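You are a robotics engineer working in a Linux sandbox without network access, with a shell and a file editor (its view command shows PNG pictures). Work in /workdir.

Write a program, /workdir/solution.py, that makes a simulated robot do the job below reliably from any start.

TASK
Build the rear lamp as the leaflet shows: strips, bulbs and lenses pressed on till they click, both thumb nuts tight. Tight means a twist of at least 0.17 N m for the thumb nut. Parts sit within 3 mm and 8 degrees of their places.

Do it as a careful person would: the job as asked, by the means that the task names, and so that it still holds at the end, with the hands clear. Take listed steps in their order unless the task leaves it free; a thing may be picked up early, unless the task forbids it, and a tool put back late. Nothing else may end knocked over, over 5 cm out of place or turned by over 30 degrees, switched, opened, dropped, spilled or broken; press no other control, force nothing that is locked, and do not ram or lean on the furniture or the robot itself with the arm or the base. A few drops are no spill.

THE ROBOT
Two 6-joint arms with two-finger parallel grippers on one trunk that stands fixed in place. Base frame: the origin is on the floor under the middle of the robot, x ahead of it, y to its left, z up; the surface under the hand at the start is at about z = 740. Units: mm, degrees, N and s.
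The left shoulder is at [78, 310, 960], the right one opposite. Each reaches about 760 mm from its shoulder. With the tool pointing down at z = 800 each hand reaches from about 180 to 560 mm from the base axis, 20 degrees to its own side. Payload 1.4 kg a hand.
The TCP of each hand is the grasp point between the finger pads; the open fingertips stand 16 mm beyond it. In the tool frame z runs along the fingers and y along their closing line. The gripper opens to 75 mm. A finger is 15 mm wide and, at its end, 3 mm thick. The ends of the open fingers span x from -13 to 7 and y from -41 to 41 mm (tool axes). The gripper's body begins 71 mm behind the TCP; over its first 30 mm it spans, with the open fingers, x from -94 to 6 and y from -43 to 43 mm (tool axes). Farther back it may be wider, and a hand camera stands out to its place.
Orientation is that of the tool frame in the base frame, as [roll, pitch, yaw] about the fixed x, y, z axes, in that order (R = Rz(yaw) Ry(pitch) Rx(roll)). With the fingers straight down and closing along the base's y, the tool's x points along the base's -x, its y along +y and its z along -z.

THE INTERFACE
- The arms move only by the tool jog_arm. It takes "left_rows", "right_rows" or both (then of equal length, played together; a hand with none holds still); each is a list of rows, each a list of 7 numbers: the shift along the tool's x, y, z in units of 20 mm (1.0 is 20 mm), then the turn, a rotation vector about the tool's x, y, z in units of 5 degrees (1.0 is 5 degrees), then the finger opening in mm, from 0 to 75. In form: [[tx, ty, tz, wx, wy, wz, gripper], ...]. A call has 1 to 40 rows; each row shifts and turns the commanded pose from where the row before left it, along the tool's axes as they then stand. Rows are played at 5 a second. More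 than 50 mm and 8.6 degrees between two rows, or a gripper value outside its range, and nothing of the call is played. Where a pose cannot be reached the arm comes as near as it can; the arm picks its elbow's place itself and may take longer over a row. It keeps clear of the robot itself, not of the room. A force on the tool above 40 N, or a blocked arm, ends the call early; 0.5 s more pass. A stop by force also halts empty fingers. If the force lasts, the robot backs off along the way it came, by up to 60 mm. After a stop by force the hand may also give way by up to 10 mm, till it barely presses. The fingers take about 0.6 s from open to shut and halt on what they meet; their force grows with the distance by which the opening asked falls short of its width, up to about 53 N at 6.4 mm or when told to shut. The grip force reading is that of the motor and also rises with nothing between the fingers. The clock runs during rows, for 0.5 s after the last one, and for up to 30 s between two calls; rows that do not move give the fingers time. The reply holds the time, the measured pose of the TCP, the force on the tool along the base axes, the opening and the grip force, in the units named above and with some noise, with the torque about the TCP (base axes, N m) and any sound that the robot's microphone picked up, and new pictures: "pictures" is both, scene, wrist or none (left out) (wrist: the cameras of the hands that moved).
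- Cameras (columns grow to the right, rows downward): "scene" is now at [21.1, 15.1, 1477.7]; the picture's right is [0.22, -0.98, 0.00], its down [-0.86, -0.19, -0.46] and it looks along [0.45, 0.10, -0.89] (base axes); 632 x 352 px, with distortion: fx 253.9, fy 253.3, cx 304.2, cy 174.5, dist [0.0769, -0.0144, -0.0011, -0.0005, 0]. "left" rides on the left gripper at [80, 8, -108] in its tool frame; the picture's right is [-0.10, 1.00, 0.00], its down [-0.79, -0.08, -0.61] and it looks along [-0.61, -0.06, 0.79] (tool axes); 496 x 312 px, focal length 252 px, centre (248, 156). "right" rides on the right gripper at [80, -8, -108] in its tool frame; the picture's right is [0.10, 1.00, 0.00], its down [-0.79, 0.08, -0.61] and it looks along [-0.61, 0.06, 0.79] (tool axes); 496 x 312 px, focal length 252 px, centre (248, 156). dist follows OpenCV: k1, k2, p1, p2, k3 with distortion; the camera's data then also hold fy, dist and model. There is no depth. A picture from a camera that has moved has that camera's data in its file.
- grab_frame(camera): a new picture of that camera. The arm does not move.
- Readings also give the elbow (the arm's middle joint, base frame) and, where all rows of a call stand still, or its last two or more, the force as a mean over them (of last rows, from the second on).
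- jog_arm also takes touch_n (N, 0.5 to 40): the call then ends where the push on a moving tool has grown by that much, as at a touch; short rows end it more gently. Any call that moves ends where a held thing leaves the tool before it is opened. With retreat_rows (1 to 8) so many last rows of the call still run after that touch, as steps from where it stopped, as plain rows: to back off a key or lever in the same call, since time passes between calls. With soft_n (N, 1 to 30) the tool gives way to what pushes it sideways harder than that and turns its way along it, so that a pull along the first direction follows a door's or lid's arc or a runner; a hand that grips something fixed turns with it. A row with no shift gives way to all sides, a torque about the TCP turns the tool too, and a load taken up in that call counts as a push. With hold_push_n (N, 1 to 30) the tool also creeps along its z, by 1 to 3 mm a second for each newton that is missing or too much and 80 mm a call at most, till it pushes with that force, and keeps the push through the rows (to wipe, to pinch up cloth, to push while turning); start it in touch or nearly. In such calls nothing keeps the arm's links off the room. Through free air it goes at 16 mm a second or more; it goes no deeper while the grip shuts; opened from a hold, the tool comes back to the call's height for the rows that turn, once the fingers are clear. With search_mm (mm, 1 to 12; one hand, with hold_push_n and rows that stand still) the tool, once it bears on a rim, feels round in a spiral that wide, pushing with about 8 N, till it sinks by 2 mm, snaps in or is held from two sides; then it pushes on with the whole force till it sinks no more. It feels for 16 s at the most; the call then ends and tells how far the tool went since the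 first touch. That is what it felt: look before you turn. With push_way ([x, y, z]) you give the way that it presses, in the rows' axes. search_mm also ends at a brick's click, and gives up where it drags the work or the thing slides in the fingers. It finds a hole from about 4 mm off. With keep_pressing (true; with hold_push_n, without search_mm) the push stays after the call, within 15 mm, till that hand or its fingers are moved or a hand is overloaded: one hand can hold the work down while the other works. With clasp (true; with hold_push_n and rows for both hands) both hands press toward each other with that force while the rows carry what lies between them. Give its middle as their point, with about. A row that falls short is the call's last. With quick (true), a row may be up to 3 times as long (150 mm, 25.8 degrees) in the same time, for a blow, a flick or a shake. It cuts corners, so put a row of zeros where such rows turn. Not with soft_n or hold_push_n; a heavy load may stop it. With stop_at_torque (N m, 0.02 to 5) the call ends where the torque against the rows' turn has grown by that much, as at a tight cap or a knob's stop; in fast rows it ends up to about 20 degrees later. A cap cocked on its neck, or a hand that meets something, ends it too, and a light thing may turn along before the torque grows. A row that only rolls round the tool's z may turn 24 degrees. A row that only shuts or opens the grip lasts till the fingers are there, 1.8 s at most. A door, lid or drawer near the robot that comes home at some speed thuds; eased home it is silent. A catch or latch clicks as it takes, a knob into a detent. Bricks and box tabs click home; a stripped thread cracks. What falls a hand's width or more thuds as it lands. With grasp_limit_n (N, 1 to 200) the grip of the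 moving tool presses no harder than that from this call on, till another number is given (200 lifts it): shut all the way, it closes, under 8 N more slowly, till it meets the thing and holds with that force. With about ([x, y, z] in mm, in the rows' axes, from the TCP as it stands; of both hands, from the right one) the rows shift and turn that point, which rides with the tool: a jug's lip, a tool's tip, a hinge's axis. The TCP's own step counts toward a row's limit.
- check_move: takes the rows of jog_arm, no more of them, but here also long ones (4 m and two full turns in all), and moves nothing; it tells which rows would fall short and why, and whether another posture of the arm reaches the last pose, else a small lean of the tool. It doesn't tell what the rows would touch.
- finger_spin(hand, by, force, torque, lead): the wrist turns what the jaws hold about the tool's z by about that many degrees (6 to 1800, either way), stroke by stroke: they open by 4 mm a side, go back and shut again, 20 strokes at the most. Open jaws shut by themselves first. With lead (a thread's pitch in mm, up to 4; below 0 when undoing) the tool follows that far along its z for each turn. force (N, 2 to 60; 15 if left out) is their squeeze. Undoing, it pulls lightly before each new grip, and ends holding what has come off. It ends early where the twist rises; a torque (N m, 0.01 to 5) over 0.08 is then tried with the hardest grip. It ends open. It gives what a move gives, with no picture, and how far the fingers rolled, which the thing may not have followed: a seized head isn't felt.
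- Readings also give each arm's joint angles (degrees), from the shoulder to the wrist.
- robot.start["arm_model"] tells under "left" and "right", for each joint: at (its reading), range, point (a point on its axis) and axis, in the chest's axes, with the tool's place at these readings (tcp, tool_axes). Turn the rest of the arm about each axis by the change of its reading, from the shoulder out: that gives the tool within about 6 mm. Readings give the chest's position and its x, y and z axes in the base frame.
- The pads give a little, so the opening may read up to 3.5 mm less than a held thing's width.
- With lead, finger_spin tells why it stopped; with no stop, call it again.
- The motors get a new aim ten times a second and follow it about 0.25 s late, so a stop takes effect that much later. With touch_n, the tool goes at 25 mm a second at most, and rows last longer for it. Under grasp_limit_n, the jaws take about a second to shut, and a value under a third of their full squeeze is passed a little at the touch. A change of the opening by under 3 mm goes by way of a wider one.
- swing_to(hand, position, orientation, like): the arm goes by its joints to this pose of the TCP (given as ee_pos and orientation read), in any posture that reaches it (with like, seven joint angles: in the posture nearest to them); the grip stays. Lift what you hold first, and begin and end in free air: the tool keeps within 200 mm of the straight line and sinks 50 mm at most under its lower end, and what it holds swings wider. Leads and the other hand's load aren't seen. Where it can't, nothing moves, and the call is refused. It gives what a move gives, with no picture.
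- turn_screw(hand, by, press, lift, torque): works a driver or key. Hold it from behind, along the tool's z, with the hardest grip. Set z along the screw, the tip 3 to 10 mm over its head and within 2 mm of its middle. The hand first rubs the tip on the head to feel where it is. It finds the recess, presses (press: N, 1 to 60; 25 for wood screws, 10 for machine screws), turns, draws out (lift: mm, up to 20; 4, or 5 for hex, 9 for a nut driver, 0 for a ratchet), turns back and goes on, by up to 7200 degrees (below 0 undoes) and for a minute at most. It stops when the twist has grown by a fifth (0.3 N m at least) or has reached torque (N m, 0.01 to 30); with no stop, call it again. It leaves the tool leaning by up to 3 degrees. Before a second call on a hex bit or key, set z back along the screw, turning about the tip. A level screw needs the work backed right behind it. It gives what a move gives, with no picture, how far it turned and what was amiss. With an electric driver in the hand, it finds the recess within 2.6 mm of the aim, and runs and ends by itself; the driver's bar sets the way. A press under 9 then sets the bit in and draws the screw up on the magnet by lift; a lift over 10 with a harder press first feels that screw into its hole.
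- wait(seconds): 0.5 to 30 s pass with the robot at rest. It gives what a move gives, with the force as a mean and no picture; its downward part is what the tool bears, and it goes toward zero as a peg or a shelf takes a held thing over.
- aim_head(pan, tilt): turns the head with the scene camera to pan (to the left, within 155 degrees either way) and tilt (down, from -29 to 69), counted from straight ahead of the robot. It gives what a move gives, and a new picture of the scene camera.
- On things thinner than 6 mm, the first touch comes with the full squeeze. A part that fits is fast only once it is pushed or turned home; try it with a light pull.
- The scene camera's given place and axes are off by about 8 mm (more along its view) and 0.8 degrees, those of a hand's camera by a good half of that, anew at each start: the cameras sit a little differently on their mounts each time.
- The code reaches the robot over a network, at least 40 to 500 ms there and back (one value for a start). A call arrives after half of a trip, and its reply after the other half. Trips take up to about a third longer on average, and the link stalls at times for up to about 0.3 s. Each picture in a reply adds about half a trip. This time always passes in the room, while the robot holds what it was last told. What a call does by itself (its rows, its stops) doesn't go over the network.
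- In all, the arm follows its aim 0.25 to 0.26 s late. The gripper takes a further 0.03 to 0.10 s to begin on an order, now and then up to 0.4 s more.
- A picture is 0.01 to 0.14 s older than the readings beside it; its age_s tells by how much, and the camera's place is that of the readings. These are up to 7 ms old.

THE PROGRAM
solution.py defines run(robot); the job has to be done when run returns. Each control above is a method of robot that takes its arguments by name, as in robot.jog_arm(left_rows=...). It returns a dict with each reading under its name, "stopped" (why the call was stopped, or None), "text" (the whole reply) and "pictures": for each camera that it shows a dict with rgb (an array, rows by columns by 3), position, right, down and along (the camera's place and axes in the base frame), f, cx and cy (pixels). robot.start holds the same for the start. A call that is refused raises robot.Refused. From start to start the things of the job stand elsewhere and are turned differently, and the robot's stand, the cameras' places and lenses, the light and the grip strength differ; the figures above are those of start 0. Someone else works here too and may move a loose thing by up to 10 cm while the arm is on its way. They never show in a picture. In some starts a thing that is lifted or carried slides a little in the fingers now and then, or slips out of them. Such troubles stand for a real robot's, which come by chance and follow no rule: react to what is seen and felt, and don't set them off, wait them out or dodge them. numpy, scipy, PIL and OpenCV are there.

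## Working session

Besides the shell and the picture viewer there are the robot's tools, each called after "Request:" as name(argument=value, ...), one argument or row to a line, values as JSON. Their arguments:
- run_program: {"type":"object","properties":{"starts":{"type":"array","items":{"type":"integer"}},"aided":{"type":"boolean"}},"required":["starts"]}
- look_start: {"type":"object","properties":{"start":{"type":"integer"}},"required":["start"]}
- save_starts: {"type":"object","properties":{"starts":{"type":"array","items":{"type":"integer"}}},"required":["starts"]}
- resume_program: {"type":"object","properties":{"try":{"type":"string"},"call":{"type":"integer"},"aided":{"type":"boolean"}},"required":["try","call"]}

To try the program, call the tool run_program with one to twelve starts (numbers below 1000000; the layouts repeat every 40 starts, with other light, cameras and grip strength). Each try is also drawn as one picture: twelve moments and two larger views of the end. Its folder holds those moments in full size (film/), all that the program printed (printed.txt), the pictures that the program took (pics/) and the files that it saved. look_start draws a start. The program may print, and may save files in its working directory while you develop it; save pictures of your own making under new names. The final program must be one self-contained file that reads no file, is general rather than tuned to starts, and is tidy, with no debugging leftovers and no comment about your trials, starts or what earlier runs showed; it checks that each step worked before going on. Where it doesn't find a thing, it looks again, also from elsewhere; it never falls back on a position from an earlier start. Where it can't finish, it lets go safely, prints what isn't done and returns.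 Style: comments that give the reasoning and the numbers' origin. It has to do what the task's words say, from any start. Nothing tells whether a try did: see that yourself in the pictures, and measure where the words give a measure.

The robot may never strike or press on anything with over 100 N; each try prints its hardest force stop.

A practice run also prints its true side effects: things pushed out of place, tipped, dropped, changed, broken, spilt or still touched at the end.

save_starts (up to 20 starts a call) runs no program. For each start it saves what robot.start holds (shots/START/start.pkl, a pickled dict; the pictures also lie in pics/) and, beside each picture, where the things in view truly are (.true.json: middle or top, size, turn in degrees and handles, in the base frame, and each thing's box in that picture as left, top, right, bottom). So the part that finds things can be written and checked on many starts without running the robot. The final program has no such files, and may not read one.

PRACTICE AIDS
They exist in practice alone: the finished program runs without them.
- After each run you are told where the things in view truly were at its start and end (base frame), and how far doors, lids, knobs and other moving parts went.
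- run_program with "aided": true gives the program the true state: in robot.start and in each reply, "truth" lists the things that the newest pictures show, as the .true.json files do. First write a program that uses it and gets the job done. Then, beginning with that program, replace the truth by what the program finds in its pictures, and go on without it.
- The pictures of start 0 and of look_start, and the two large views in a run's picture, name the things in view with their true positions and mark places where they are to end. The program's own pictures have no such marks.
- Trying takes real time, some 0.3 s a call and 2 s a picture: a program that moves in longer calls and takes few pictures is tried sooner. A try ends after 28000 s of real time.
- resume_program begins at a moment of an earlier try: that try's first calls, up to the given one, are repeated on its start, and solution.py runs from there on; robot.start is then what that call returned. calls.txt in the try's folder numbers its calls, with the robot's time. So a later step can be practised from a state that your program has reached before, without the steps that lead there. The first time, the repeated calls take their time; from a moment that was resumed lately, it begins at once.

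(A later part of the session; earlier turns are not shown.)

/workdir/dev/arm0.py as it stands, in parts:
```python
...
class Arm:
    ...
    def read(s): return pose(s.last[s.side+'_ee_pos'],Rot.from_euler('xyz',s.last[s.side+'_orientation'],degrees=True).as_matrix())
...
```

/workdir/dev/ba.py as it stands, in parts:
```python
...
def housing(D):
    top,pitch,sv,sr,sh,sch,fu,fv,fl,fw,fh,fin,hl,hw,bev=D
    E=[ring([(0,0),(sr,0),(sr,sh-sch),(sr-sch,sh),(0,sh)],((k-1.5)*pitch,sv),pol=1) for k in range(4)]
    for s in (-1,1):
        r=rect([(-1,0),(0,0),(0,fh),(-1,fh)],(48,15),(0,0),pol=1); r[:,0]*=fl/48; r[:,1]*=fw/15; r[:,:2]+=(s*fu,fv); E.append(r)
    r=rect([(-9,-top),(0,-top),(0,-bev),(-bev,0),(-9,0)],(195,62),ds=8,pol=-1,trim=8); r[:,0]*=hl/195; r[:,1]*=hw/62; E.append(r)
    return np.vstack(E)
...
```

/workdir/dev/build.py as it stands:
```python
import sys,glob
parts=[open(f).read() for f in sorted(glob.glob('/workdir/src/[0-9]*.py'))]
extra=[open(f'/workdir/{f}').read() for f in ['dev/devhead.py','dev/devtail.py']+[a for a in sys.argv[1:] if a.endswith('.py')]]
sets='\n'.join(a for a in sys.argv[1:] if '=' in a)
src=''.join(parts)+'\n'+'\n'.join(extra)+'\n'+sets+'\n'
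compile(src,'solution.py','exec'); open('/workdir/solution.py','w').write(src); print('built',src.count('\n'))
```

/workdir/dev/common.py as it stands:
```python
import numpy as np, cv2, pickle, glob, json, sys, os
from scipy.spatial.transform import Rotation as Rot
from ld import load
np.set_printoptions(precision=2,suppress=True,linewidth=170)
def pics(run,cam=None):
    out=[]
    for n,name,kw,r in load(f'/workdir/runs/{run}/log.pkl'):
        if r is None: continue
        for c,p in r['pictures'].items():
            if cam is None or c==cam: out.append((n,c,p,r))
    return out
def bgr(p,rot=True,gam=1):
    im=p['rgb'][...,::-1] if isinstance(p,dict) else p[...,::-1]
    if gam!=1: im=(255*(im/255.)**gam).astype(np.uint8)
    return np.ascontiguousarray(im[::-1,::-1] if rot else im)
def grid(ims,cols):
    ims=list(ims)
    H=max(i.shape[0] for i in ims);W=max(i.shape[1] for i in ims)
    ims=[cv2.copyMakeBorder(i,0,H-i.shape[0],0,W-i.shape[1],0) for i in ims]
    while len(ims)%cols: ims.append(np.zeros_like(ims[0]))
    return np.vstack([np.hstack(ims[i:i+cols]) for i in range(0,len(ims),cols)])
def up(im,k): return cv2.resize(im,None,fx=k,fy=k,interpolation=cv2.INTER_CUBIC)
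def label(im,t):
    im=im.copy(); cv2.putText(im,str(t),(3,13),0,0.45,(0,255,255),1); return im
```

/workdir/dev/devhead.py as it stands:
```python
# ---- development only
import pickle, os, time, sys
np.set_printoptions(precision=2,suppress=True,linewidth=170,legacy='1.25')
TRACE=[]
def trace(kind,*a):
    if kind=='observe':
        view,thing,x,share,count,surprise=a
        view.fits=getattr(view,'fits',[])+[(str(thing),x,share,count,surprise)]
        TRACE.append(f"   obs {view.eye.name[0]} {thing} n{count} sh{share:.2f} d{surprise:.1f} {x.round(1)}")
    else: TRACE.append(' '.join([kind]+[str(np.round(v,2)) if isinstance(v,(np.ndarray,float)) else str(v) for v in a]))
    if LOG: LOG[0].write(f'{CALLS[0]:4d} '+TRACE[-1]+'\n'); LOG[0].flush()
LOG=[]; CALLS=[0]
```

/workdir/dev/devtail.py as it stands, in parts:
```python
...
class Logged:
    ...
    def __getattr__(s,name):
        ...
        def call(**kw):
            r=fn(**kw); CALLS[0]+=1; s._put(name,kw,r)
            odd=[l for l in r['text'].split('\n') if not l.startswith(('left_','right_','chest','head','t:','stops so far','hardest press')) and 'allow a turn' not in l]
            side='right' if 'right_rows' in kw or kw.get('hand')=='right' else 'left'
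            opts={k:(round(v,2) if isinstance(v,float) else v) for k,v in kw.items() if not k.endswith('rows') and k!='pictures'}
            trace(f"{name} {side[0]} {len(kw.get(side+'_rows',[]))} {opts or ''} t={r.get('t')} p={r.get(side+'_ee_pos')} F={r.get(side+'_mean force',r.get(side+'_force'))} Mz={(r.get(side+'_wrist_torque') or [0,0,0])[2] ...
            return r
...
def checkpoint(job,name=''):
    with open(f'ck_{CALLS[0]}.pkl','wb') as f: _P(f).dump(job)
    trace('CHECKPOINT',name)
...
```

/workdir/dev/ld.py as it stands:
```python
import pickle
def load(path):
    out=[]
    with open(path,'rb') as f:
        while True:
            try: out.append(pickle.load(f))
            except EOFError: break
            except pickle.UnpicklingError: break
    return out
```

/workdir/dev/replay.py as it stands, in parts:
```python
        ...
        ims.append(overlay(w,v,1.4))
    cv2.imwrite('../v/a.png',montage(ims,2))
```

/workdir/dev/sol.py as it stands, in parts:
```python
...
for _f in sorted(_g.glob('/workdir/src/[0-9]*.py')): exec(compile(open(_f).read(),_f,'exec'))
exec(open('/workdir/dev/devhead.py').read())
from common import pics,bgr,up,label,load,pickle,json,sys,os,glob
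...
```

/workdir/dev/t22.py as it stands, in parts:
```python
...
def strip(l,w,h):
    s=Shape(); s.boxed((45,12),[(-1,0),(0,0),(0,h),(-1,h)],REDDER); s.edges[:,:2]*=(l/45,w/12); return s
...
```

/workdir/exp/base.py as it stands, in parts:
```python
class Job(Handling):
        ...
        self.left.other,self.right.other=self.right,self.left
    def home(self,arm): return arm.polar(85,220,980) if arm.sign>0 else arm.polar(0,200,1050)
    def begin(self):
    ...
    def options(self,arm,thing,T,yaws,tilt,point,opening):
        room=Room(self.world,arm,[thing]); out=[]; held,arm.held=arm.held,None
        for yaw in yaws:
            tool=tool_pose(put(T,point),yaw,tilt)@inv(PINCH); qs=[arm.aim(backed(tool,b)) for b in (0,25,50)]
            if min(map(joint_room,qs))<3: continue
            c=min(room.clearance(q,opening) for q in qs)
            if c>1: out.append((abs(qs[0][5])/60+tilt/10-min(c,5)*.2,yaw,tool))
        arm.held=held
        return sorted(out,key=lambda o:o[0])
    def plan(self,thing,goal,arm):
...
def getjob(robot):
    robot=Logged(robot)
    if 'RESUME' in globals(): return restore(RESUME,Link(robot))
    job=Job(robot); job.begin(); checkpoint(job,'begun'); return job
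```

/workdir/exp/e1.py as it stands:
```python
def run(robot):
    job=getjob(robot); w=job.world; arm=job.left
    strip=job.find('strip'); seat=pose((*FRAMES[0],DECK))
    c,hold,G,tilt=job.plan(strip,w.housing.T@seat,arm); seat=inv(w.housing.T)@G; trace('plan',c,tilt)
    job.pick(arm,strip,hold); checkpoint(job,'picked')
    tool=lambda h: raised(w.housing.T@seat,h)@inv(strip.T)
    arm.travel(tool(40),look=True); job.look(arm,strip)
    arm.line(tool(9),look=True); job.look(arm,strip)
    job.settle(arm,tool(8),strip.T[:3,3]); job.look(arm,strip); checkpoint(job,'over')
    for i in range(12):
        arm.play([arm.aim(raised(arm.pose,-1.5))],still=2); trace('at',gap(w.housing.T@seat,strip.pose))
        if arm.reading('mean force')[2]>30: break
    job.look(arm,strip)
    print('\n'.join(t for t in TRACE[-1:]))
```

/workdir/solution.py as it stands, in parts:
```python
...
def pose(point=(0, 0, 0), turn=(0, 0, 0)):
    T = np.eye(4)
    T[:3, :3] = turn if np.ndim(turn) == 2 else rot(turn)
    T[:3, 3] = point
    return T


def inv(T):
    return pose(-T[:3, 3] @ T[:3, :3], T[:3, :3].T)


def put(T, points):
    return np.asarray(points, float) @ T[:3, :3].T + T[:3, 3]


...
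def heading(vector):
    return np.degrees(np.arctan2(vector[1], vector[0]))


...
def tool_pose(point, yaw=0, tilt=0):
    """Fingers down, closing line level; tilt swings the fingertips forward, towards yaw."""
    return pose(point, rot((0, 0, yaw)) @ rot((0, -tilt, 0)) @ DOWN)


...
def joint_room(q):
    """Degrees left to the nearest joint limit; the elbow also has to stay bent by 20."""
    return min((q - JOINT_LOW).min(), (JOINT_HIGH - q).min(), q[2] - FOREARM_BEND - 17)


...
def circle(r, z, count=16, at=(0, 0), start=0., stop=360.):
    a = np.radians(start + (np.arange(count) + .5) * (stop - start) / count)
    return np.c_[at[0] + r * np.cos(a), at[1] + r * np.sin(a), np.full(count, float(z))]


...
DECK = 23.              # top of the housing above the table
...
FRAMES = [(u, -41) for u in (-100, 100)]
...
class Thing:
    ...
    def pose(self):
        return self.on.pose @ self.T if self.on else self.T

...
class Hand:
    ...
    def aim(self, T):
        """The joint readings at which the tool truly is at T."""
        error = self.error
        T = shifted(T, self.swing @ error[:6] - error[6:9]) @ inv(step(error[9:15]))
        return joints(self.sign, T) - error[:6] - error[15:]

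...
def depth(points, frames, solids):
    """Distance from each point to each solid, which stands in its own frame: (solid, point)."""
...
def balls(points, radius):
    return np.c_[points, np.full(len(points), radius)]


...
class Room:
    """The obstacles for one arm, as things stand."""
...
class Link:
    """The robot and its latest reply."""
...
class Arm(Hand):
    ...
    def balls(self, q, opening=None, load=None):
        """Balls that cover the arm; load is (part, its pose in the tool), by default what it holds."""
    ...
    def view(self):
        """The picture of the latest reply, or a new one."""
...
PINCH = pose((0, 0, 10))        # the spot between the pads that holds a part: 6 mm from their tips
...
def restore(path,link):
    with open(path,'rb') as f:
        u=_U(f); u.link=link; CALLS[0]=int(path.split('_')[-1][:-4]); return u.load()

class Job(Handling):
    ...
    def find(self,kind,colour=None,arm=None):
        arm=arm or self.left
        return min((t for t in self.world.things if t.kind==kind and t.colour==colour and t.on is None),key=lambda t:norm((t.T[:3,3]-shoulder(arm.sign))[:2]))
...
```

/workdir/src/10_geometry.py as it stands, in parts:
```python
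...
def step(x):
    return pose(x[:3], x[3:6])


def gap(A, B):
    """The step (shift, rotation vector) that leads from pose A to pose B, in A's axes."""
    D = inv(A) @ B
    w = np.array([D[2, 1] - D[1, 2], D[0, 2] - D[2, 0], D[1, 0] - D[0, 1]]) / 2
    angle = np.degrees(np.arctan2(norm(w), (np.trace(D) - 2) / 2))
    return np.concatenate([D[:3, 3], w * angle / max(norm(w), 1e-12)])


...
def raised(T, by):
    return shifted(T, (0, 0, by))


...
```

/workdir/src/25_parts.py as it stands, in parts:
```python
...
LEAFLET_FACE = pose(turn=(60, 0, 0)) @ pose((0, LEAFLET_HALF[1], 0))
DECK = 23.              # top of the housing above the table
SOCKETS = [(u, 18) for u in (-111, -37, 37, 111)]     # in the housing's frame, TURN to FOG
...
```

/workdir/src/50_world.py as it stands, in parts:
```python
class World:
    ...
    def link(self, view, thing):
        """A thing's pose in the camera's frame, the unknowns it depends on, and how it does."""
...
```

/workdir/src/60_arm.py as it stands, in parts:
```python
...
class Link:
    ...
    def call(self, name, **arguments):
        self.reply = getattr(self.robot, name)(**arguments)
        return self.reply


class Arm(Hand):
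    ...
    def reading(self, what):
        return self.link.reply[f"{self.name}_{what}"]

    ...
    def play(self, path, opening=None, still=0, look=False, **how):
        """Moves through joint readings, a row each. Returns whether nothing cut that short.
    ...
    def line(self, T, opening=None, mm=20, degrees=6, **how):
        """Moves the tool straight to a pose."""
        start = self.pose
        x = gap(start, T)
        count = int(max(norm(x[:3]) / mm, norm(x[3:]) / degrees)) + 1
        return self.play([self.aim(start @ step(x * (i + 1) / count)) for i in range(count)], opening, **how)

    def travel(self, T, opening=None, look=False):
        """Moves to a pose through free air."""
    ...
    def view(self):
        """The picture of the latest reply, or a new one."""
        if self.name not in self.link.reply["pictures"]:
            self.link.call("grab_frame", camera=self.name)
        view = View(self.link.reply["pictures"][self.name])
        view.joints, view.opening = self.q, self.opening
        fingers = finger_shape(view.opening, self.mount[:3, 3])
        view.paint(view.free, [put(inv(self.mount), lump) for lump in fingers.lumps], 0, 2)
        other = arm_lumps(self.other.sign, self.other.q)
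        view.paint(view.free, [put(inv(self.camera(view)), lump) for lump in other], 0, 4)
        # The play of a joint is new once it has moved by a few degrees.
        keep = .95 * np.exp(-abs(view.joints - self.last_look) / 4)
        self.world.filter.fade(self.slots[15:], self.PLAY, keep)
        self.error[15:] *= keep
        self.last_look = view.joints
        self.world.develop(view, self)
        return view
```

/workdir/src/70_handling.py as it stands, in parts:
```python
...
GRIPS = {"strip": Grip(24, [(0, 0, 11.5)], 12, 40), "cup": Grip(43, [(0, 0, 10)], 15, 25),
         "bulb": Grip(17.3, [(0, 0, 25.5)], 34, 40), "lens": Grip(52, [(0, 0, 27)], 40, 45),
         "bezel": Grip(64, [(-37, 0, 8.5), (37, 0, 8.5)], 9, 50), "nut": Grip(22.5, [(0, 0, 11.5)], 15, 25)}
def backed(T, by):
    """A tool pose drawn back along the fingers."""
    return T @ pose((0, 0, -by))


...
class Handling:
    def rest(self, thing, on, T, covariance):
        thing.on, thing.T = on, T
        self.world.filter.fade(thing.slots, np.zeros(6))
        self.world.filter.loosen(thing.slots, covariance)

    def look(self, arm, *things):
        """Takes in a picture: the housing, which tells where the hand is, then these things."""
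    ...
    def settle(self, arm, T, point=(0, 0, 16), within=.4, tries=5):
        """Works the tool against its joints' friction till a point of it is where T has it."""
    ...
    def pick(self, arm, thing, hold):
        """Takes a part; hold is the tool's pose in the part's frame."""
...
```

```bash
cd /workdir && cut -c1-230 runs/007_start0/trace.txt
```

```text
   1 jog_arm l 11  t=2.8 p=[79.6, 520.1, 980.1] F=[0.5, -3.4, -0.5] Mz=-0.05 o=75.0 g=0.0
   2 jog_arm r 4  t=4.3 p=[280.7, -289.9, 1034.1] F=[-1.0, 0.6, -2.0] Mz=-0.02 o=75.0 g=0.1 right hand out of reach, approached as far as the arm can: row 4 (row 4: joint 4 at its end (1 is at the shoulder); short by 27.0 mm and 0
   3 aim_head l 0 {'pan': 18, 'tilt': 62} t=5.5 p=[79.4, 519.6, 980.0] F=[-0.6, 1.0, 0.4] Mz=0.03 o=75.0 g=0.1
   3    obs s housing n449 sh0.87 d1.0 [-1.8  4.3  3.8 -0.3  0.1  0.2]
   3    obs s table n87 sh0.79 d2.0 [-7.  -6.7  3.3  0.4 -0.6 -0. ]
   3    obs s leaflet n148 sh1.00 d1.9 [-7.   7.7  2.1  0.1 -0.1 -2.8]
   4 jog_arm l 12  t=9.5 p=[343.1, 402.8, 1148.0] F=[1.3, -0.9, 1.8] Mz=0.02 o=75.0 g=0.0
   5 jog_arm l 2  t=10.7 p=[342.0, 402.3, 1150.1] F=[0.5, 0.2, -0.1] Mz=0.01 o=45.0 g=0.0
   6 jog_arm l 2  t=11.9 p=[341.5, 402.4, 1151.3] F=[0.2, -0.4, -0.9] Mz=0.02 o=15.0 g=0.1
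   6 mount [ 77.61   8.75 -99.34] 0.92
   7 jog_arm l 10  t=14.8 p=[353.7, 167.0, 921.8] F=[-1.3, -0.1, 0.1] Mz=0.01 o=15.0 g=0.2
   7    obs l housing n412 sh0.96 d2.5 [-10.9   4.3  -0.8  -0.2   0.9  -4.7]
   8 jog_arm l 7  t=17.1 p=[374.3, 168.2, 869.3] F=[-0.7, 0.0, 0.8] Mz=-0.01 o=15.0 g=0.0
   8    obs l housing n397 sh0.94 d1.0 [-1.6 -0.1 -0.3  0.2  0.2 -0. ]
   9 jog_arm l 13  t=20.6 p=[381.2, 165.6, 868.9] F=[-2.1, 1.7, 0.2] Mz=0.01 o=15.0 g=0.0
   9    obs l housing n190 sh0.92 d1.3 [ 2.   0.8  0.2  0.1 -0.1 -0.2]
  10 jog_arm l 9  t=23.2 p=[341.4, 260.7, 877.3] F=[1.2, -0.5, -0.1] Mz=0.01 o=15.0 g=0.1
  10    obs l housing n438 sh0.97 d0.8 [-0.9  0.3 -0.9  0.1  0.2  0.1]
  11 jog_arm l 12  t=26.5 p=[139.5, 523.8, 929.6] F=[0.9, 3.1, 0.8] Mz=-0.04 o=15.0 g=0.0
  12 jog_arm l 6  t=28.5 p=[264.8, 422.3, 928.9] F=[0.9, 0.1, -0.1] Mz=-0.01 o=15.0 g=0.1
  13 jog_arm l 7  t=30.7 p=[77.2, 513.6, 978.9] F=[0.2, -1.8, -1.4] Mz=-0.03 o=15.0 g=0.1
  13 error [-0.04  0.64 -0.16 -0.86 -0.83  4.79 -1.66 -4.72  0.13]
  14 jog_arm r 9  t=33.2 p=[342.3, -196.4, 1151.7] F=[0.0, 0.0, 0.4] Mz=0.02 o=75.0 g=0.0
  15 jog_arm r 2  t=34.4 p=[341.7, -197.1, 1149.8] F=[0.6, 0.5, 1.3] Mz=0.0 o=45.0 g=0.1
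  16 jog_arm r 2  t=35.6 p=[341.9, -197.6, 1149.7] F=[1.1, 0.1, 0.2] Mz=0.01 o=15.0 g=0.2
  16 mount [  79.19   -5.77 -102.42] 0.95
  17 jog_arm r 9  t=38.2 p=[317.4, 6.3, 918.8] F=[-0.7, -0.3, -0.1] Mz=0.0 o=15.0 g=0.0
  17    obs r housing n209 sh0.90 d1.0 [ 1.1  0.2 -1.6 -1.6 -0.1 -0.5]
  18 jog_arm r 7  t=40.6 p=[320.5, 5.3, 871.1] F=[1.3, 1.5, 0.0] Mz=0.03 o=15.0 g=0.1
  18    obs r housing n352 sh0.85 d1.3 [-2.4 -1.4  0.8 -0.1  0.3  0.2]
  19 jog_arm r 13  t=44.0 p=[317.8, 8.1, 872.2] F=[-1.8, -0.8, -0.2] Mz=0.05 o=15.0 g=0.0
  19    obs r housing n392 sh0.92 d1.3 [ 0.3  1.8 -0.4  0.1 -0.1 -0.4]
  20 jog_arm r 6  t=46.1 p=[390.0, -71.3, 881.8] F=[2.2, 0.9, -0.3] Mz=-0.01 o=15.0 g=0.0
  20    obs r housing n448 sh0.84 d1.3 [-2.   0.1 -0.2 -0.2  0.2  0. ]
  21 jog_arm r 8  t=48.5 p=[303.5, -296.0, 930.0] F=[1.7, 0.3, 0.9] Mz=-0.01 o=15.0 g=0.0
  22 jog_arm r 3  t=49.9 p=[270.6, -296.8, 1029.6] F=[0.6, 0.9, -2.1] Mz=-0.07 o=15.0 g=0.0 right hand out of reach, approached as far as the arm can: row 3 (row 3: joint 4 at its end (1 is at the shoulder); short by 23.0 mm and 0
```

```bash
cd /workdir && sed -i 's/arm.polar(0,200,1050)/arm.polar(0,230,1000,0,10)/' exp/base.py && python dev/build.py exp/base.py exp/e1.py
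```

```text
built 1271
```

Request:
run_program(
  starts=[0],
  aided=true,
)

```text
start 0: the program crashed; ended at 50 s after 22 calls; force stops 0; side effects: none; picture: runs/008_start0/film.png
truly, at the start (base frame, mm): lamp housing middle [435.0, 150.0, 764.0], turned -90.0 degrees; reflector cup middle [550.0, 251.0, 747.0], turned -39.0 degrees; reflector cup middle [522.0, 471.0, 747.0], turned 138.0 degrees; reflector cup middle [577.0, -154.0, 747.0], turned -86.0 degrees; reflector cup middle [578.0, 25.0, 747.0], turned 146.0 degrees; bezel middle [299.0, 129.0, 744.0], turned 91.0 degrees; orange bulb middle [336.0, -102.0, 757.0], turned 132.0 degrees; orange lens middle [431.0, 419.0, 760.0], turned -159.0 degrees; red bulb middle [556.0, -266.0, 757.0], turned -157.0 degrees; red lens middle [618.0, 500.0, 760.0], turned -163.0 degrees; white bulb middle [375.0, -73.0, 757.0], turned 111.0 degrees; clear lens middle [252.0, 453.0, 760.0], turned 125.0 degrees; red bulb middle [379.0, -198.0, 757.0], turned -54.0 degrees; red lens middle [463.0, 556.0, 760.0], turned 178.0 degrees; thumb nut middle [533.0, 118.0, 747.0], turned 91.0 degrees; reflex strip middle [357.0, 574.0, 747.0], turned 152.0 degrees
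truly, at the end (base frame, mm): lamp housing middle [435.0, 150.0, 764.0], turned -90.0 degrees; reflector cup middle [550.0, 251.0, 747.0], turned -39.0 degrees; reflector cup middle [522.0, 471.0, 747.0], turned 138.0 degrees; reflector cup middle [577.0, -154.0, 747.0], turned -86.0 degrees; reflector cup middle [578.0, 25.0, 747.0], turned 146.0 degrees; bezel middle [299.0, 129.0, 744.0], turned 91.0 degrees; orange bulb middle [336.0, -102.0, 757.0], turned 132.0 degrees; orange lens middle [431.0, 419.0, 760.0], turned -159.0 degrees; red bulb middle [556.0, -266.0, 757.0], turned -157.0 degrees; red lens middle [618.0, 500.0, 760.0], turned -163.0 degrees; white bulb middle [375.0, -73.0, 757.0], turned 111.0 degrees; clear lens middle [252.0, 453.0, 760.0], turned 125.0 degrees; red bulb middle [379.0, -198.0, 757.0], turned -54.0 degrees; red lens middle [463.0, 556.0, 760.0], turned 178.0 degrees; thumb nut middle [533.0, 118.0, 747.0], turned 91.0 degrees; reflex strip middle [357.0, 574.0, 747.0], turned 152.0 degrees
Traceback (most recent call last):
  File "solution.py", line 1259, in run
    c,hold,G,tilt=job.plan(strip,w.housing.T@seat,arm); seat=inv(w.housing.T)@G; trace('plan',c,tilt)
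    ^^^^^^^^^^^^^
TypeError: cannot unpack non-iterable NoneType object
```

```bash
cd /workdir && cat > dev/off.py <<'E'
# offline access to a run: the built solution.py, a checkpoint and the log
import sys; sys.path.insert(0,'/workdir/dev')
exec(compile(open('/workdir/solution.py').read(),'/workdir/solution.py','exec'))
from common import pics,bgr,up,label,load,json,glob
from common import grid as montage
def rundir(n,start=None): return sorted(glob.glob(f'/workdir/runs/{n:03d}_*' + (f'start{start}' if start is not None else '')))[0]
def replies(d): return {n:(name,kw,r) for n,name,kw,r in load(d+'/log.pkl')}
def job_at(d,n):
    class R: start=replies(d)[n][2]
    return restore(f'{d}/ck_{n}.pkl',Link(R))
def canvas(view,k=2,gam=.7): return up(bgr(view.rgb.astype(np.uint8),False,gam),k)
def dots(im,u,k=2,col=(0,255,0),r=12):
    for p in np.clip(u,-50,2000): cv2.circle(im,tuple(np.round(((p+.5)*k-.5)*16).astype(int).tolist()),r,col,-1,cv2.LINE_AA,4)
    return im
E
cd dev && cat > t24.py <<'E'
from off import *
job=job_at(rundir(8),22); arm=job.left; w=job.world; strip=job.find('strip')
for T,name in ((strip.T,'pick'),(w.housing.T@pose((*FRAMES[0],DECK)),'place')):
  for turn in (0,180):
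    tool=tool_pose(put(T,(0,0,11.5)),heading(T[:3,0])+turn,0)@inv(PINCH); q=arm.aim(tool); room=Room(w,arm,[strip]); b=arm.balls(q,32)
    D=depth(b[:,:3],room.frames,room.solids)-b[:,3]; i,j=np.unravel_index(D.argmin(),D.shape)
    print(name,q,joint_room(q),D.min(),room.frames[i,:3,3],room.solids[i],j,b[j])
print([(str(t),t.T[:2,3].round().tolist()) for t in w.things])
E
python t24.py
```

```text
pick [-48.14  41.39 100.87  38.12  90.82  98.72] 19.283607464512414 5.595392762572523 [526.1  147.45 739.92] [    0.     0.   -25.   650.   350.    25.     0. -1000.] 61 [371.47 587.37 745.5    0.  ]
pick [-36.26  46.74  90.62  42.96  90.87 -69.4 ] 45.03817615006549 5.59644788998267 [526.1  147.45 739.92] [    0.     0.   -25.   650.   350.    25.     0. -1000.] 15 [368.87 586.94 745.5    0.  ]
place [ 16.64  31.1  112.73  36.49  90.87 -78.55] 39.44592402268354 0.9674736397109029 [433.79 147.93 739.96] [ -100.     -41.      13.75    49.      16.      13.75     0.   -1000.  ] 64 [376.95 245.78 768.53   0.  ]
place [  1.8   28.73 116.78  34.88  90.83  86.61] 31.391367650527656 0.9671371576782768 [433.79 147.93 739.96] [ -100.     -41.      13.75    49.      16.      13.75     0.   -1000.  ] 9 [376.94 241.48 768.53   0.  ]
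[('housing', [434.0, 148.0]), ('table', [526.0, 147.0]), ('leaflet', [654.0, 106.0]), ('cup', [550.0, 251.0]), ('cup', [522.0, 471.0]), ('cup', [577.0, -154.0]), ('cup', [578.0, 25.0]), ('bezel', [299.0, 129.0]), ('orange bulb', [336.0, -102.0]), ('orange lens', [431.0, 419.0]), ('red bulb', [556.0, -266.0]), ('red lens', [618.0, 500.0]), ('white bulb', [375.0, -73.0]), ('white lens', [252.0, 453.0]), ('red bulb', [379.0, -198.0]), ('red lens', [463.0, 556.0]), ('nut', [533.0, 118.0]), ('strip', [357.0, 574.0])]
```

```bash
cd /workdir && sed -i 's/if c>1: out/if c>.5: out/' exp/base.py && python dev/build.py exp/base.py exp/e1.py "RESUME='/workdir/runs/008_start0/ck_22.pkl'"
```

```text
built 1271
```

Request:
resume_program(
  try="008_start0",
  call=22,
  aided=true,
)

```text
start 0: the program crashed; ended at 68 s after 10 calls; force stops 0; side effects: rl strip0 is still touched; picture: runs/009_start0/film.png
truly, at the start (base frame, mm): lamp housing middle [435.0, 150.0, 764.0], turned -90.0 degrees; reflector cup middle [550.0, 251.0, 747.0], turned -39.0 degrees; reflector cup middle [522.0, 471.0, 747.0], turned 138.0 degrees; reflector cup middle [577.0, -154.0, 747.0], turned -86.0 degrees; reflector cup middle [578.0, 25.0, 747.0], turned 146.0 degrees; bezel middle [299.0, 129.0, 744.0], turned 91.0 degrees; orange bulb middle [336.0, -102.0, 757.0], turned 132.0 degrees; orange lens middle [431.0, 419.0, 760.0], turned -159.0 degrees; red bulb middle [556.0, -266.0, 757.0], turned -157.0 degrees; red lens middle [618.0, 500.0, 760.0], turned -163.0 degrees; white bulb middle [375.0, -73.0, 757.0], turned 111.0 degrees; clear lens middle [252.0, 453.0, 760.0], turned 125.0 degrees; red bulb middle [379.0, -198.0, 757.0], turned -54.0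 degrees; red lens middle [463.0, 556.0, 760.0], turned 178.0 degrees; thumb nut middle [533.0, 118.0, 747.0], turned 91.0 degrees; reflex strip middle [357.0, 574.0, 747.0], turned 152.0 degrees
truly, at the end (base frame, mm): lamp housing middle [435.0, 150.0, 764.0], turned -90.0 degrees; reflector cup middle [550.0, 251.0, 747.0], turned -39.0 degrees; reflector cup middle [522.0, 471.0, 747.0], turned 138.0 degrees; reflector cup middle [577.0, -154.0, 747.0], turned -86.0 degrees; reflector cup middle [578.0, 25.0, 747.0], turned 146.0 degrees; bezel middle [299.0, 129.0, 744.0], turned 91.0 degrees; orange bulb middle [336.0, -102.0, 757.0], turned 132.0 degrees; orange lens middle [431.0, 419.0, 760.0], turned -159.0 degrees; red bulb middle [556.0, -266.0, 757.0], turned -157.0 degrees; white bulb middle [375.0, -73.0, 757.0], turned 111.0 degrees; red bulb middle [379.0, -198.0, 757.0], turned -54.0 degrees; thumb nut middle [533.0, 118.0, 747.0], turned 91.0 degrees; reflex strip middle [394.0, 252.0, 778.0], turned 90.0 degrees; thumb nut middle [249.0, -111.0, 747.0], turned 52.0 degrees; reflex strip middle [282.0, -217.0, 747.0], turned 92.0 degrees; leaflet middle [742.0, 118.0, 873.0], turned -84.0 degrees
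Traceback (most recent call last):
  File "solution.py", line 1264, in run
    job.settle(arm,tool(8),strip.T[:3,3]); job.look(arm,strip); checkpoint(job,'over')
                                           ~~~~~~~~^^^^^^^^^^^
  File "solution.py", line 1100, in look
    view, world = arm.view(), self.world
                  ~~~~~~~~^^
  File "solution.py", line 1051, in view
    view.joints, view.opening = self.q, self.opening
                                ^^^^^^
  File "solution.py", line 986, in q
    roll, pitch, yaw = self.reading("orientation")
                       ~~~~~~~~~~~~^^^^^^^^^^^^^^^
  File "solution.py", line 982, in reading
    return self.link.reply[f"{self.name}_{what}"]
           ~~~~~~~~~~~~~~~^^^^^^^^^^^^^^^^^^^^^^^
KeyError: 'left_orientation'
```

```bash
cd /workdir && cut -c1-230 runs/009_start0/trace.txt; cd dev; python - <<'E'
from off import *
R=replies(rundir(9)); print(R[32][2].keys(), R[32][2]['text'])
ims=[label(up(bgr(r['pictures']['left'],True,.7),1.2),n) for n,(a,kw,r) in R.items() if n>22 and 'left' in r['pictures']]
cv2.imwrite('../v/a.png',montage(ims,3))
E
```

```text
  22 plan 1.27 0
  23 jog_arm l 16  t=53.6 p=[360.7, 576.4, 802.6] F=[-0.2, -0.2, 0.0] Mz=0.03 o=40.1 g=0.0
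  23    obs l housing n44 sh0.90 d0.7 [-0.8 -2.1 -1.1 -0.1  0.1 -0.1]
  23    obs l strip n66 sh0.97 d0.7 [ 0.9  1.6  0.5 -0.1  0.1  0.2]
  24 jog_arm l 3  t=55.1 p=[358.6, 574.1, 774.1] F=[0.3, -1.0, 0.0] Mz=0.03 o=40.1 g=0.1
  24    obs l housing n18 sh1.00 d0.2 [-0.  -0.2 -0.1 -0.   0.  -0. ]
  24    obs l strip n66 sh0.95 d3.2 [-0.7  0.3  0.6 -0.  -0.  -0.1]
  25 jog_arm l 3  t=56.5 p=[359.0, 574.5, 762.3] F=[-2.3, -1.5, 1.5] Mz=0.01 o=40.1 g=0.0
  25 settle [-0.05  0.21 -0.19] [ 0.08 -0.08  0.07]
  26 jog_arm l 2 {'grasp_limit_n': 40} t=58.2 p=[359.1, 574.8, 762.2] F=[-0.73, -0.54, 0.85] Mz=-0.02 o=23.2 g=36.5
  27 jog_arm l 5  t=59.9 p=[359.0, 574.2, 790.9] F=[2.7, 1.1, -2.1] Mz=-0.02 o=23.2 g=36.6
  27    obs l strip n40 sh0.90 d0.7 [-0.5  0.1 -0.5  0.   0.5  0.1]
  27 in hand [-0.66  0.05 -0.17 -0.07  0.42  0.19]
  27 CHECKPOINT picked
  28 jog_arm l 17  t=64.2 p=[398.0, 246.8, 825.6] F=[-1.2, 0.1, 0.7] Mz=-0.04 o=23.2 g=36.5
  28    obs l housing n189 sh0.97 d2.4 [-1.9 -0.1 -0.3 -0.1 -0.   0. ]
  28    obs l strip n40 sh0.93 d1.2 [ 0.1  0.   0.2 -0.   0.   0.1]
  29 jog_arm l 3  t=65.7 p=[398.2, 248.6, 792.4] F=[-0.4, 0.0, 0.9] Mz=0.0 o=23.2 g=36.8
  29    obs l housing n147 sh0.97 d2.4 [-0.7  0.1 -0.   0.2 -0.  -0.1]
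  29    obs l strip n40 sh0.93 d1.2 [ 0.1  0.1  0.2 -0.  -0.1  0.1]
  29 settle [-0.18 -0.6   0.44] [ 0.26  0.13 -0.33]
  30 jog_arm l 2  t=66.9 p=[398.9, 250.2, 791.9] F=[0.0, -0.2, 0.7] Mz=-0.01 o=23.2 g=36.8
  30 settle [ 0.53  1.03 -0.06] [ 0.25  0.13 -0.03]
  31 jog_arm l 2  t=68.0 p=[398.4, 248.9, 791.7] F=[1.1, -0.5, -0.5] Mz=0.02 o=23.2 g=36.4
  31 settle [ 0.02 -0.26 -0.26] [0.25 0.13 0.17]
  32 grab_frame l 0 {'camera': 'left'} t=None p=None F=None Mz=0 o=None g=None taken
dict_keys(['stopped', 'text', 'taken', 'truth', 'pictures']) taken
```

View /workdir/v/a.png

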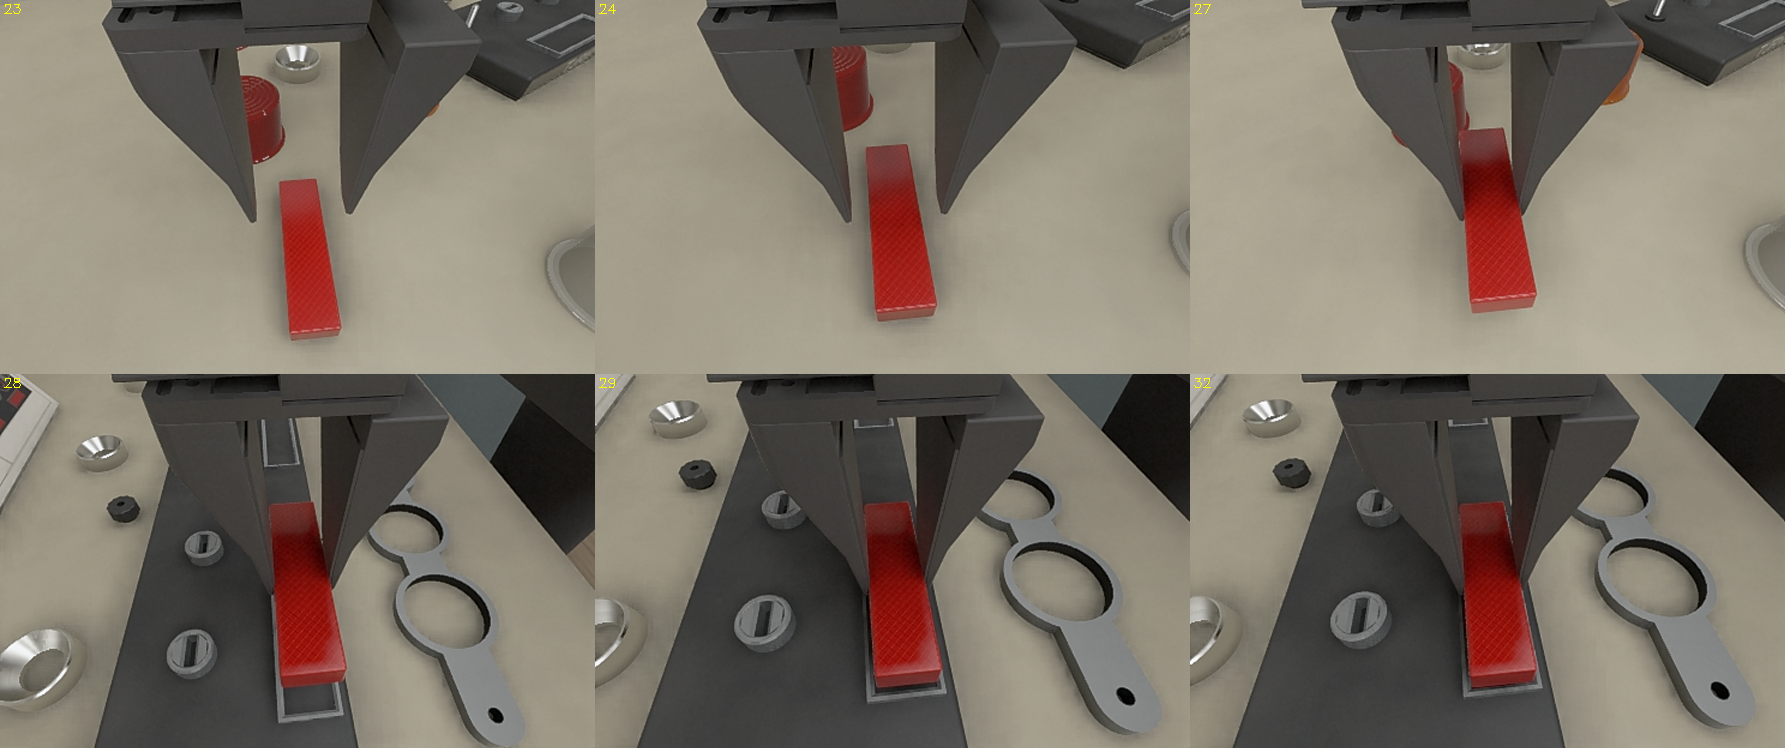

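```bash
cd /workdir && python - <<'E'
s=open('src/60_arm.py').read()
s=s.replace('''            self.link.call("grab_frame", camera=self.name)''','''            self.play([], look=True)''')
open('src/60_arm.py','w').write(s)
E
cat > exp/e1.py <<'E'
def run(robot):
    job=getjob(robot); w=job.world; arm=job.left
    strip=arm.held; seat=pose((*FRAMES[0],DECK),(0,0,180))
    tool=lambda h: raised(w.housing.T@seat,h)@inv(strip.T)
    arm.travel(tool(40),look=True); job.look(arm,strip)
    arm.line(tool(9),look=True); job.look(arm,strip)
    job.settle(arm,tool(8),strip.T[:3,3]); job.look(arm,strip); checkpoint(job,'over')
    for i in range(16):
        arm.play([arm.aim(raised(arm.pose,-1.5))],still=3); trace('at',gap(w.housing.T@seat,strip.pose))
        if arm.reading('mean force')[2]>30: break
    job.look(arm,strip)
E
python dev/build.py exp/base.py exp/e1.py "RESUME='/workdir/runs/009_start0/ck_27.pkl'"; cat runs/009_start0/calls.txt | tail -12
```

```text
built 1268
21 48.4 s jog_arm
22 49.6 s jog_arm
23 53.6 s jog_arm
24 55.1 s jog_arm
25 56.5 s jog_arm
26 58.2 s jog_arm
27 59.9 s jog_arm
28 64.2 s jog_arm
29 65.7 s jog_arm
30 66.9 s jog_arm
31 68.0 s jog_arm
32 68.2 s grab_frame
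```

Request:
resume_program(
  try="009_start0",
  call=27,
)

```text
start 0: the program ran to its end; ended at 97 s after 25 calls; force stops 0; side effects: rl strip0 is still touched; picture: runs/010_start0/film.png
truly, at the start (base frame, mm): lamp housing middle [435.0, 150.0, 764.0], turned -90.0 degrees; reflector cup middle [550.0, 251.0, 747.0], turned -39.0 degrees; reflector cup middle [522.0, 471.0, 747.0], turned 138.0 degrees; reflector cup middle [577.0, -154.0, 747.0], turned -86.0 degrees; reflector cup middle [578.0, 25.0, 747.0], turned 146.0 degrees; bezel middle [299.0, 129.0, 744.0], turned 91.0 degrees; orange bulb middle [336.0, -102.0, 757.0], turned 132.0 degrees; orange lens middle [431.0, 419.0, 760.0], turned -159.0 degrees; red bulb middle [556.0, -266.0, 757.0], turned -157.0 degrees; red lens middle [618.0, 500.0, 760.0], turned -163.0 degrees; white bulb middle [375.0, -73.0, 757.0], turned 111.0 degrees; clear lens middle [252.0, 453.0, 760.0], turned 125.0 degrees; red bulb middle [379.0, -198.0, 757.0], turned -54.0 degrees; red lens middle [463.0, 556.0, 760.0], turned 178.0 degrees; thumb nut middle [533.0, 118.0, 747.0], turned 91.0 degrees; reflex strip middle [357.0, 574.0, 747.0], turned 152.0 degrees
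truly, at the end (base frame, mm): lamp housing middle [435.0, 150.0, 764.0], turned -90.0 degrees; reflector cup middle [550.0, 251.0, 747.0], turned -39.0 degrees; reflector cup middle [522.0, 471.0, 747.0], turned 138.0 degrees; reflector cup middle [577.0, -154.0, 747.0], turned -86.0 degrees; reflector cup middle [578.0, 25.0, 747.0], turned 146.0 degrees; bezel middle [299.0, 129.0, 744.0], turned 91.0 degrees; orange bulb middle [336.0, -102.0, 757.0], turned 132.0 degrees; orange lens middle [431.0, 419.0, 760.0], turned -159.0 degrees; red bulb middle [556.0, -266.0, 757.0], turned -157.0 degrees; white bulb middle [375.0, -73.0, 757.0], turned 111.0 degrees; red bulb middle [379.0, -198.0, 757.0], turned -54.0 degrees; thumb nut middle [533.0, 118.0, 747.0], turned 91.0 degrees; reflex strip middle [394.0, 250.0, 771.0], turned 90.0 degrees; thumb nut middle [249.0, -111.0, 747.0], turned 52.0 degrees; reflex strip middle [282.0, -217.0, 747.0], turned 92.0 degrees; leaflet middle [742.0, 118.0, 873.0], turned -84.0 degrees
```

```bash
cd /workdir && sed -n '/CHECK/,$p' runs/010_start0/trace.txt | cut -c1-200 | sed 's/jog_arm l//'
```

```text
  35 CHECKPOINT over
  36  4  t=73.7 p=[397.8, 247.6, 790.6] F=[-0.5, 0.24, 0.48] Mz=-0.02 o=23.2 g=36.5
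  36 at [-0.3   0.44  6.74  0.12 -0.21 -0.02]
  37  4  t=75.2 p=[397.8, 248.7, 789.3] F=[0.32, 0.11, 0.38] Mz=0.0 o=23.2 g=36.7
  37 at [ 0.8   0.44  5.44  0.12 -0.21  0.08]
  38  4  t=76.7 p=[398.3, 248.3, 788.0] F=[-0.37, -0.11, 0.85] Mz=0.01 o=23.2 g=37.0
  38 at [ 0.4  -0.09  4.13  0.02 -0.2   0.08]
  39  4  t=78.2 p=[398.8, 248.2, 786.6] F=[-0.84, -0.16, 0.87] Mz=0.04 o=23.2 g=36.5
  39 at [ 0.27 -0.59  2.73  0.03 -0.1   0.08]
  40  4  t=79.7 p=[398.3, 248.2, 785.4] F=[0.92, -0.59, 2.0] Mz=-0.02 o=23.2 g=36.2
  40 at [ 0.26 -0.13  1.52 -0.07 -0.09  0.17]
  41  4  t=81.2 p=[398.5, 248.0, 784.5] F=[-0.12, 0.09, 3.72] Mz=0.02 o=23.2 g=36.0 heard: snap
  41 at [ 0.   -0.29  0.63  0.05  0.09  0.07]
  42  4  t=82.6 p=[398.4, 248.1, 784.2] F=[-0.05, -0.08, 7.64] Mz=0.04 o=23.2 g=36.4
  42 at [ 0.1  -0.15  0.34  0.15  0.09  0.18]
  43  4  t=84.1 p=[398.4, 248.2, 784.0] F=[-0.19, -0.71, 11.01] Mz=0.01 o=23.2 g=36.7
  43 at [ 0.2  -0.15  0.14  0.15  0.09  0.18]
  44  4  t=85.6 p=[398.2, 247.8, 783.7] F=[-1.98, 0.02, 13.86] Mz=0.0 o=23.2 g=36.8
  44 at [-0.16  0.05 -0.17  0.14 -0.01  0.08]
  45  4  t=87.1 p=[398.1, 248.7, 783.2] F=[-1.96, -0.86, 18.11] Mz=0.03 o=23.2 g=36.7
  45 at [ 0.85  0.15 -0.69  0.11 -0.31  0.18]
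  46  4  t=88.5 p=[398.0, 248.9, 782.9] F=[-1.26, -1.34, 20.88] Mz=0.07 o=23.2 g=36.5
  46 at [ 1.08  0.29 -0.99  0.2  -0.42  0.28]
  47  4  t=90.0 p=[397.9, 249.0, 782.7] F=[-1.36, -2.45, 23.57] Mz=0.04 o=23.2 g=37.0
  47 at [ 1.22  0.39 -1.19  0.19 -0.52  0.28]
  48  4  t=91.5 p=[397.9, 249.4, 782.2] F=[-2.7, -3.18, 27.05] Mz=0.04 o=23.2 g=36.6
  48 at [ 1.62  0.43 -1.69  0.29 -0.53  0.29]
  49  4  t=93.0 p=[396.3, 249.7, 780.6] F=[-2.62, -3.28, 27.89] Mz=0.03 o=23.2 g=36.8
  49 at [ 2.04  2.14 -3.29  0.56 -0.86  0.3 ]
  50  4  t=94.5 p=[396.0, 249.7, 779.4] F=[-3.4, -3.98, 28.36] Mz=0.01 o=23.2 g=36.4
  50 at [ 2.08  2.52 -4.49  0.75 -0.98  0.3 ]
  51  4  t=96.0 p=[394.6, 250.1, 778.4] F=[-3.21, -3.72, 29.87] Mz=-0.02 o=23.2 g=36.8
  51 at [ 2.52  3.99 -5.48  0.94 -1.09  0.31]
  52  1  t=96.9 p=[394.6, 250.1, 778.4] F=[-3.37, -3.47, 29.5] Mz=0.0 o=23.2 g=36.8
  52    obs l housing n133 sh0.20 d3.1 [-0.8 -2.4 -1.  -0.5  0.1  0.2]
  52    obs l strip n40 sh0.78 d0.7 [ 0.  -0.  -0.1 -0.   0.1 -0. ]
```

```bash
cd /workdir && sed -i 's/DECK = 23.  /DECK = 24.  /' src/25_parts.py && cat >> exp/base.py <<'E'
def release(job,arm,thing,seat,on):
    grip=GRIPS[thing.kind]
    arm.play([],grip.width+10,still=2); arm.held=None
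    job.rest(thing,on,seat,np.diag(np.square([.5,.5,.3,.3,.3,1])))
    arm.line(backed(arm.pose,45),look=True); job.look(arm,thing)
def fetch(job,arm,thing,seat):
    w=job.world
    c,hold,G,tilt=job.plan(thing,w.housing.T@seat,arm); seat=inv(w.housing.T)@G; trace('plan',str(thing),c,tilt)
    job.pick(arm,thing,hold); return seat
def hover(job,arm,thing,seat,h):
    w=job.world; tool=lambda h: raised(w.housing.T@seat,h)@inv(thing.T)
    arm.travel(tool(h+30),look=True); job.look(arm,thing)
    arm.line(tool(h+3),look=True); job.look(arm,thing)
def probe(job,arm,thing,seat,h,offset,deep=3):
    w=job.world; tool=lambda h: raised(w.housing.T@seat@step(np.array(offset,float)),h)@inv(thing.T)
    arm.line(tool(h),still=1); job.settle(arm,tool(h),thing.T[:3,3],.3)
    arm.line(tool(-deep),mm=2,still=3); heard=[l for l in job.link.reply['text'].split('\n') if 'heard' in l]
    x=gap(w.housing.T@seat,thing.pose); print(str(thing),offset,x,arm.reading('mean force'),heard)
    return x[2],heard
def relax(arm,by): arm.play([arm.aim(raised(arm.pose,by))],still=1)
E
cat > exp/e2.py <<'E'
def run(robot):
    job=getjob(robot); w=job.world; arm=job.left
    w.housing.T=raised(w.housing.T,0)
    strip=arm.held; seat=pose((*FRAMES[0],DECK),(0,0,180)); job.look(arm,strip)
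    probe(job,arm,strip,seat,7,[0]*6); relax(arm,2); release(job,arm,strip,seat,w.housing)
    cup=job.find('cup'); seat=fetch(job,arm,cup,pose((*SOCKETS[0],DECK))); hover(job,arm,cup,seat,13); checkpoint(job,'cup over')
    for d in (3,2.2,1.5,1,.5,0):
        z,heard=probe(job,arm,cup,seat,13,[d,0,0,0,0,0],2)
        if z<2: break
        arm.line(raised(arm.pose,16),look=True); job.look(arm,cup)
    relax(arm,1.5); release(job,arm,cup,seat,w.housing); checkpoint(job,'cup on')
    bulb=job.find('bulb','orange'); seat=fetch(job,arm,bulb,pose((*SOCKETS[0],DECK))); hover(job,arm,bulb,seat,13); checkpoint(job,'bulb over')
    for o in ([0,0,0,0,0,40],[0,0,0,0,0,25],[0,0,0,0,0,17],[0,2.5,0,0,0,0],[2.5,0,0,0,0,0],[0,0,0,0,0,12],[0,1.5,0,0,0,0],[1.5,0,0,0,0,0],[0,0,0,0,0,7],[0]*6):
        z,heard=probe(job,arm,bulb,seat,13,o,-1)
        if heard: break
        arm.line(raised(arm.pose,16),look=True); job.look(arm,bulb)
    job.look(arm,bulb)
E
python dev/build.py exp/base.py exp/e2.py "RESUME='/workdir/runs/010_start0/ck_35.pkl'"
```

```text
built 1294
```

Request:
resume_program(
  try="010_start0",
  call=35,
)

```text
start 0: the program ran to its end; ended at 214 s after 93 calls; force stops 0; side effects: rl bulb0 is still touched; picture: runs/011_start0/film.png
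truly, at the start (base frame, mm): lamp housing middle [435.0, 150.0, 764.0], turned -90.0 degrees; reflector cup middle [550.0, 251.0, 747.0], turned -39.0 degrees; reflector cup middle [522.0, 471.0, 747.0], turned 138.0 degrees; reflector cup middle [577.0, -154.0, 747.0], turned -86.0 degrees; reflector cup middle [578.0, 25.0, 747.0], turned 146.0 degrees; bezel middle [299.0, 129.0, 744.0], turned 91.0 degrees; orange bulb middle [336.0, -102.0, 757.0], turned 132.0 degrees; orange lens middle [431.0, 419.0, 760.0], turned -159.0 degrees; red bulb middle [556.0, -266.0, 757.0], turned -157.0 degrees; red lens middle [618.0, 500.0, 760.0], turned -163.0 degrees; white bulb middle [375.0, -73.0, 757.0], turned 111.0 degrees; clear lens middle [252.0, 453.0, 760.0], turned 125.0 degrees; red bulb middle [379.0, -198.0, 757.0], turned -54.0 degrees; red lens middle [463.0, 556.0, 760.0], turned 178.0 degrees; thumb nut middle [533.0, 118.0, 747.0], turned 91.0 degrees; reflex strip middle [357.0, 574.0, 747.0], turned 152.0 degrees
truly, at the end (base frame, mm): lamp housing middle [435.0, 150.0, 764.0], turned -90.0 degrees; reflector cup middle [453.0, 260.0, 771.0], turned -106.0 degrees; reflector cup middle [522.0, 471.0, 747.0], turned 138.0 degrees; reflector cup middle [577.0, -154.0, 747.0], turned -86.0 degrees; reflector cup middle [578.0, 25.0, 747.0], turned 146.0 degrees; bezel middle [299.0, 129.0, 744.0], turned 91.0 degrees; orange bulb middle [452.0, 261.0, 796.0], turned -88.0 degrees; orange lens middle [431.0, 419.0, 760.0], turned -159.0 degrees; red bulb middle [556.0, -266.0, 757.0], turned -157.0 degrees; red lens middle [618.0, 500.0, 760.0], turned -163.0 degrees; white bulb middle [375.0, -73.0, 757.0], turned 111.0 degrees; red bulb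 middle [379.0, -198.0, 757.0], turned -54.0 degrees; thumb nut middle [533.0, 118.0, 747.0], turned 91.0 degrees; reflex strip middle [394.0, 250.0, 771.0], turned 89.0 degrees; thumb nut middle [249.0, -111.0, 747.0], turned 52.0 degrees; reflex strip middle [282.0, -217.0, 747.0], turned 92.0 degrees
strip [0, 0, 0, 0, 0, 0] [-1.4  -0.35  0.18  0.18 -0.12 -0.2 ] [-2.23, 1.49, 6.01] ['heard: snap']
cup [3, 0, 0, 0, 0, 0] [ 1.14 -0.51  0.91 -0.18  0.53  0.22] [2.54, 0.28, 7.29] []
orange bulb [0, 0, 0, 0, 0, 40] [ 1.16  0.39  8.26 -0.16 -0.53 39.95] [-1.77, 0.91, 11.12] []
orange bulb [0, 0, 0, 0, 0, 25] [ 1.36 -0.73  7.98 -0.44 -0.39 25.06] [-1.7, 1.55, 12.29] []
orange bulb [0, 0, 0, 0, 0, 17] [ 0.81 -1.02  7.38 -0.08 -0.12 16.51] [1.89, 0.52, 13.13] []
orange bulb [0, 2.5, 0, 0, 0, 0] [-0.04 -0.53  1.61 -0.7  -0.05  0.03] [-0.26, -0.1, 1.87] []
orange bulb [2.5, 0, 0, 0, 0, 0] [ 3.39 -0.52  8.46  0.03 -0.13  0.12] [-0.38, 0.83, 12.76] []
orange bulb [0, 0, 0, 0, 0, 12] [-0.13 -0.56  6.67 -0.15  0.22 11.77] [0.34, 0.15, 9.31] []
orange bulb [0, 1.5, 0, 0, 0, 0] [-0.41 -0.24  1.38 -0.37 -0.06 -0.18] [-0.49, -0.06, 1.42] []
orange bulb [1.5, 0, 0, 0, 0, 0] [ 1.43 -0.86  2.9  -0.    0.27  0.05] [0.1, 0.5, 0.79] []
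orange bulb [0, 0, 0, 0, 0, 7] [-0.05 -0.62  6.26  0.07  0.1   6.93] [-0.22, 0.23, 8.36] []
orange bulb [0, 0, 0, 0, 0, 0] [ 0.09 -0.87  2.13 -0.12  0.09 -0.05] [0.03, 0.19, 0.77] []
```

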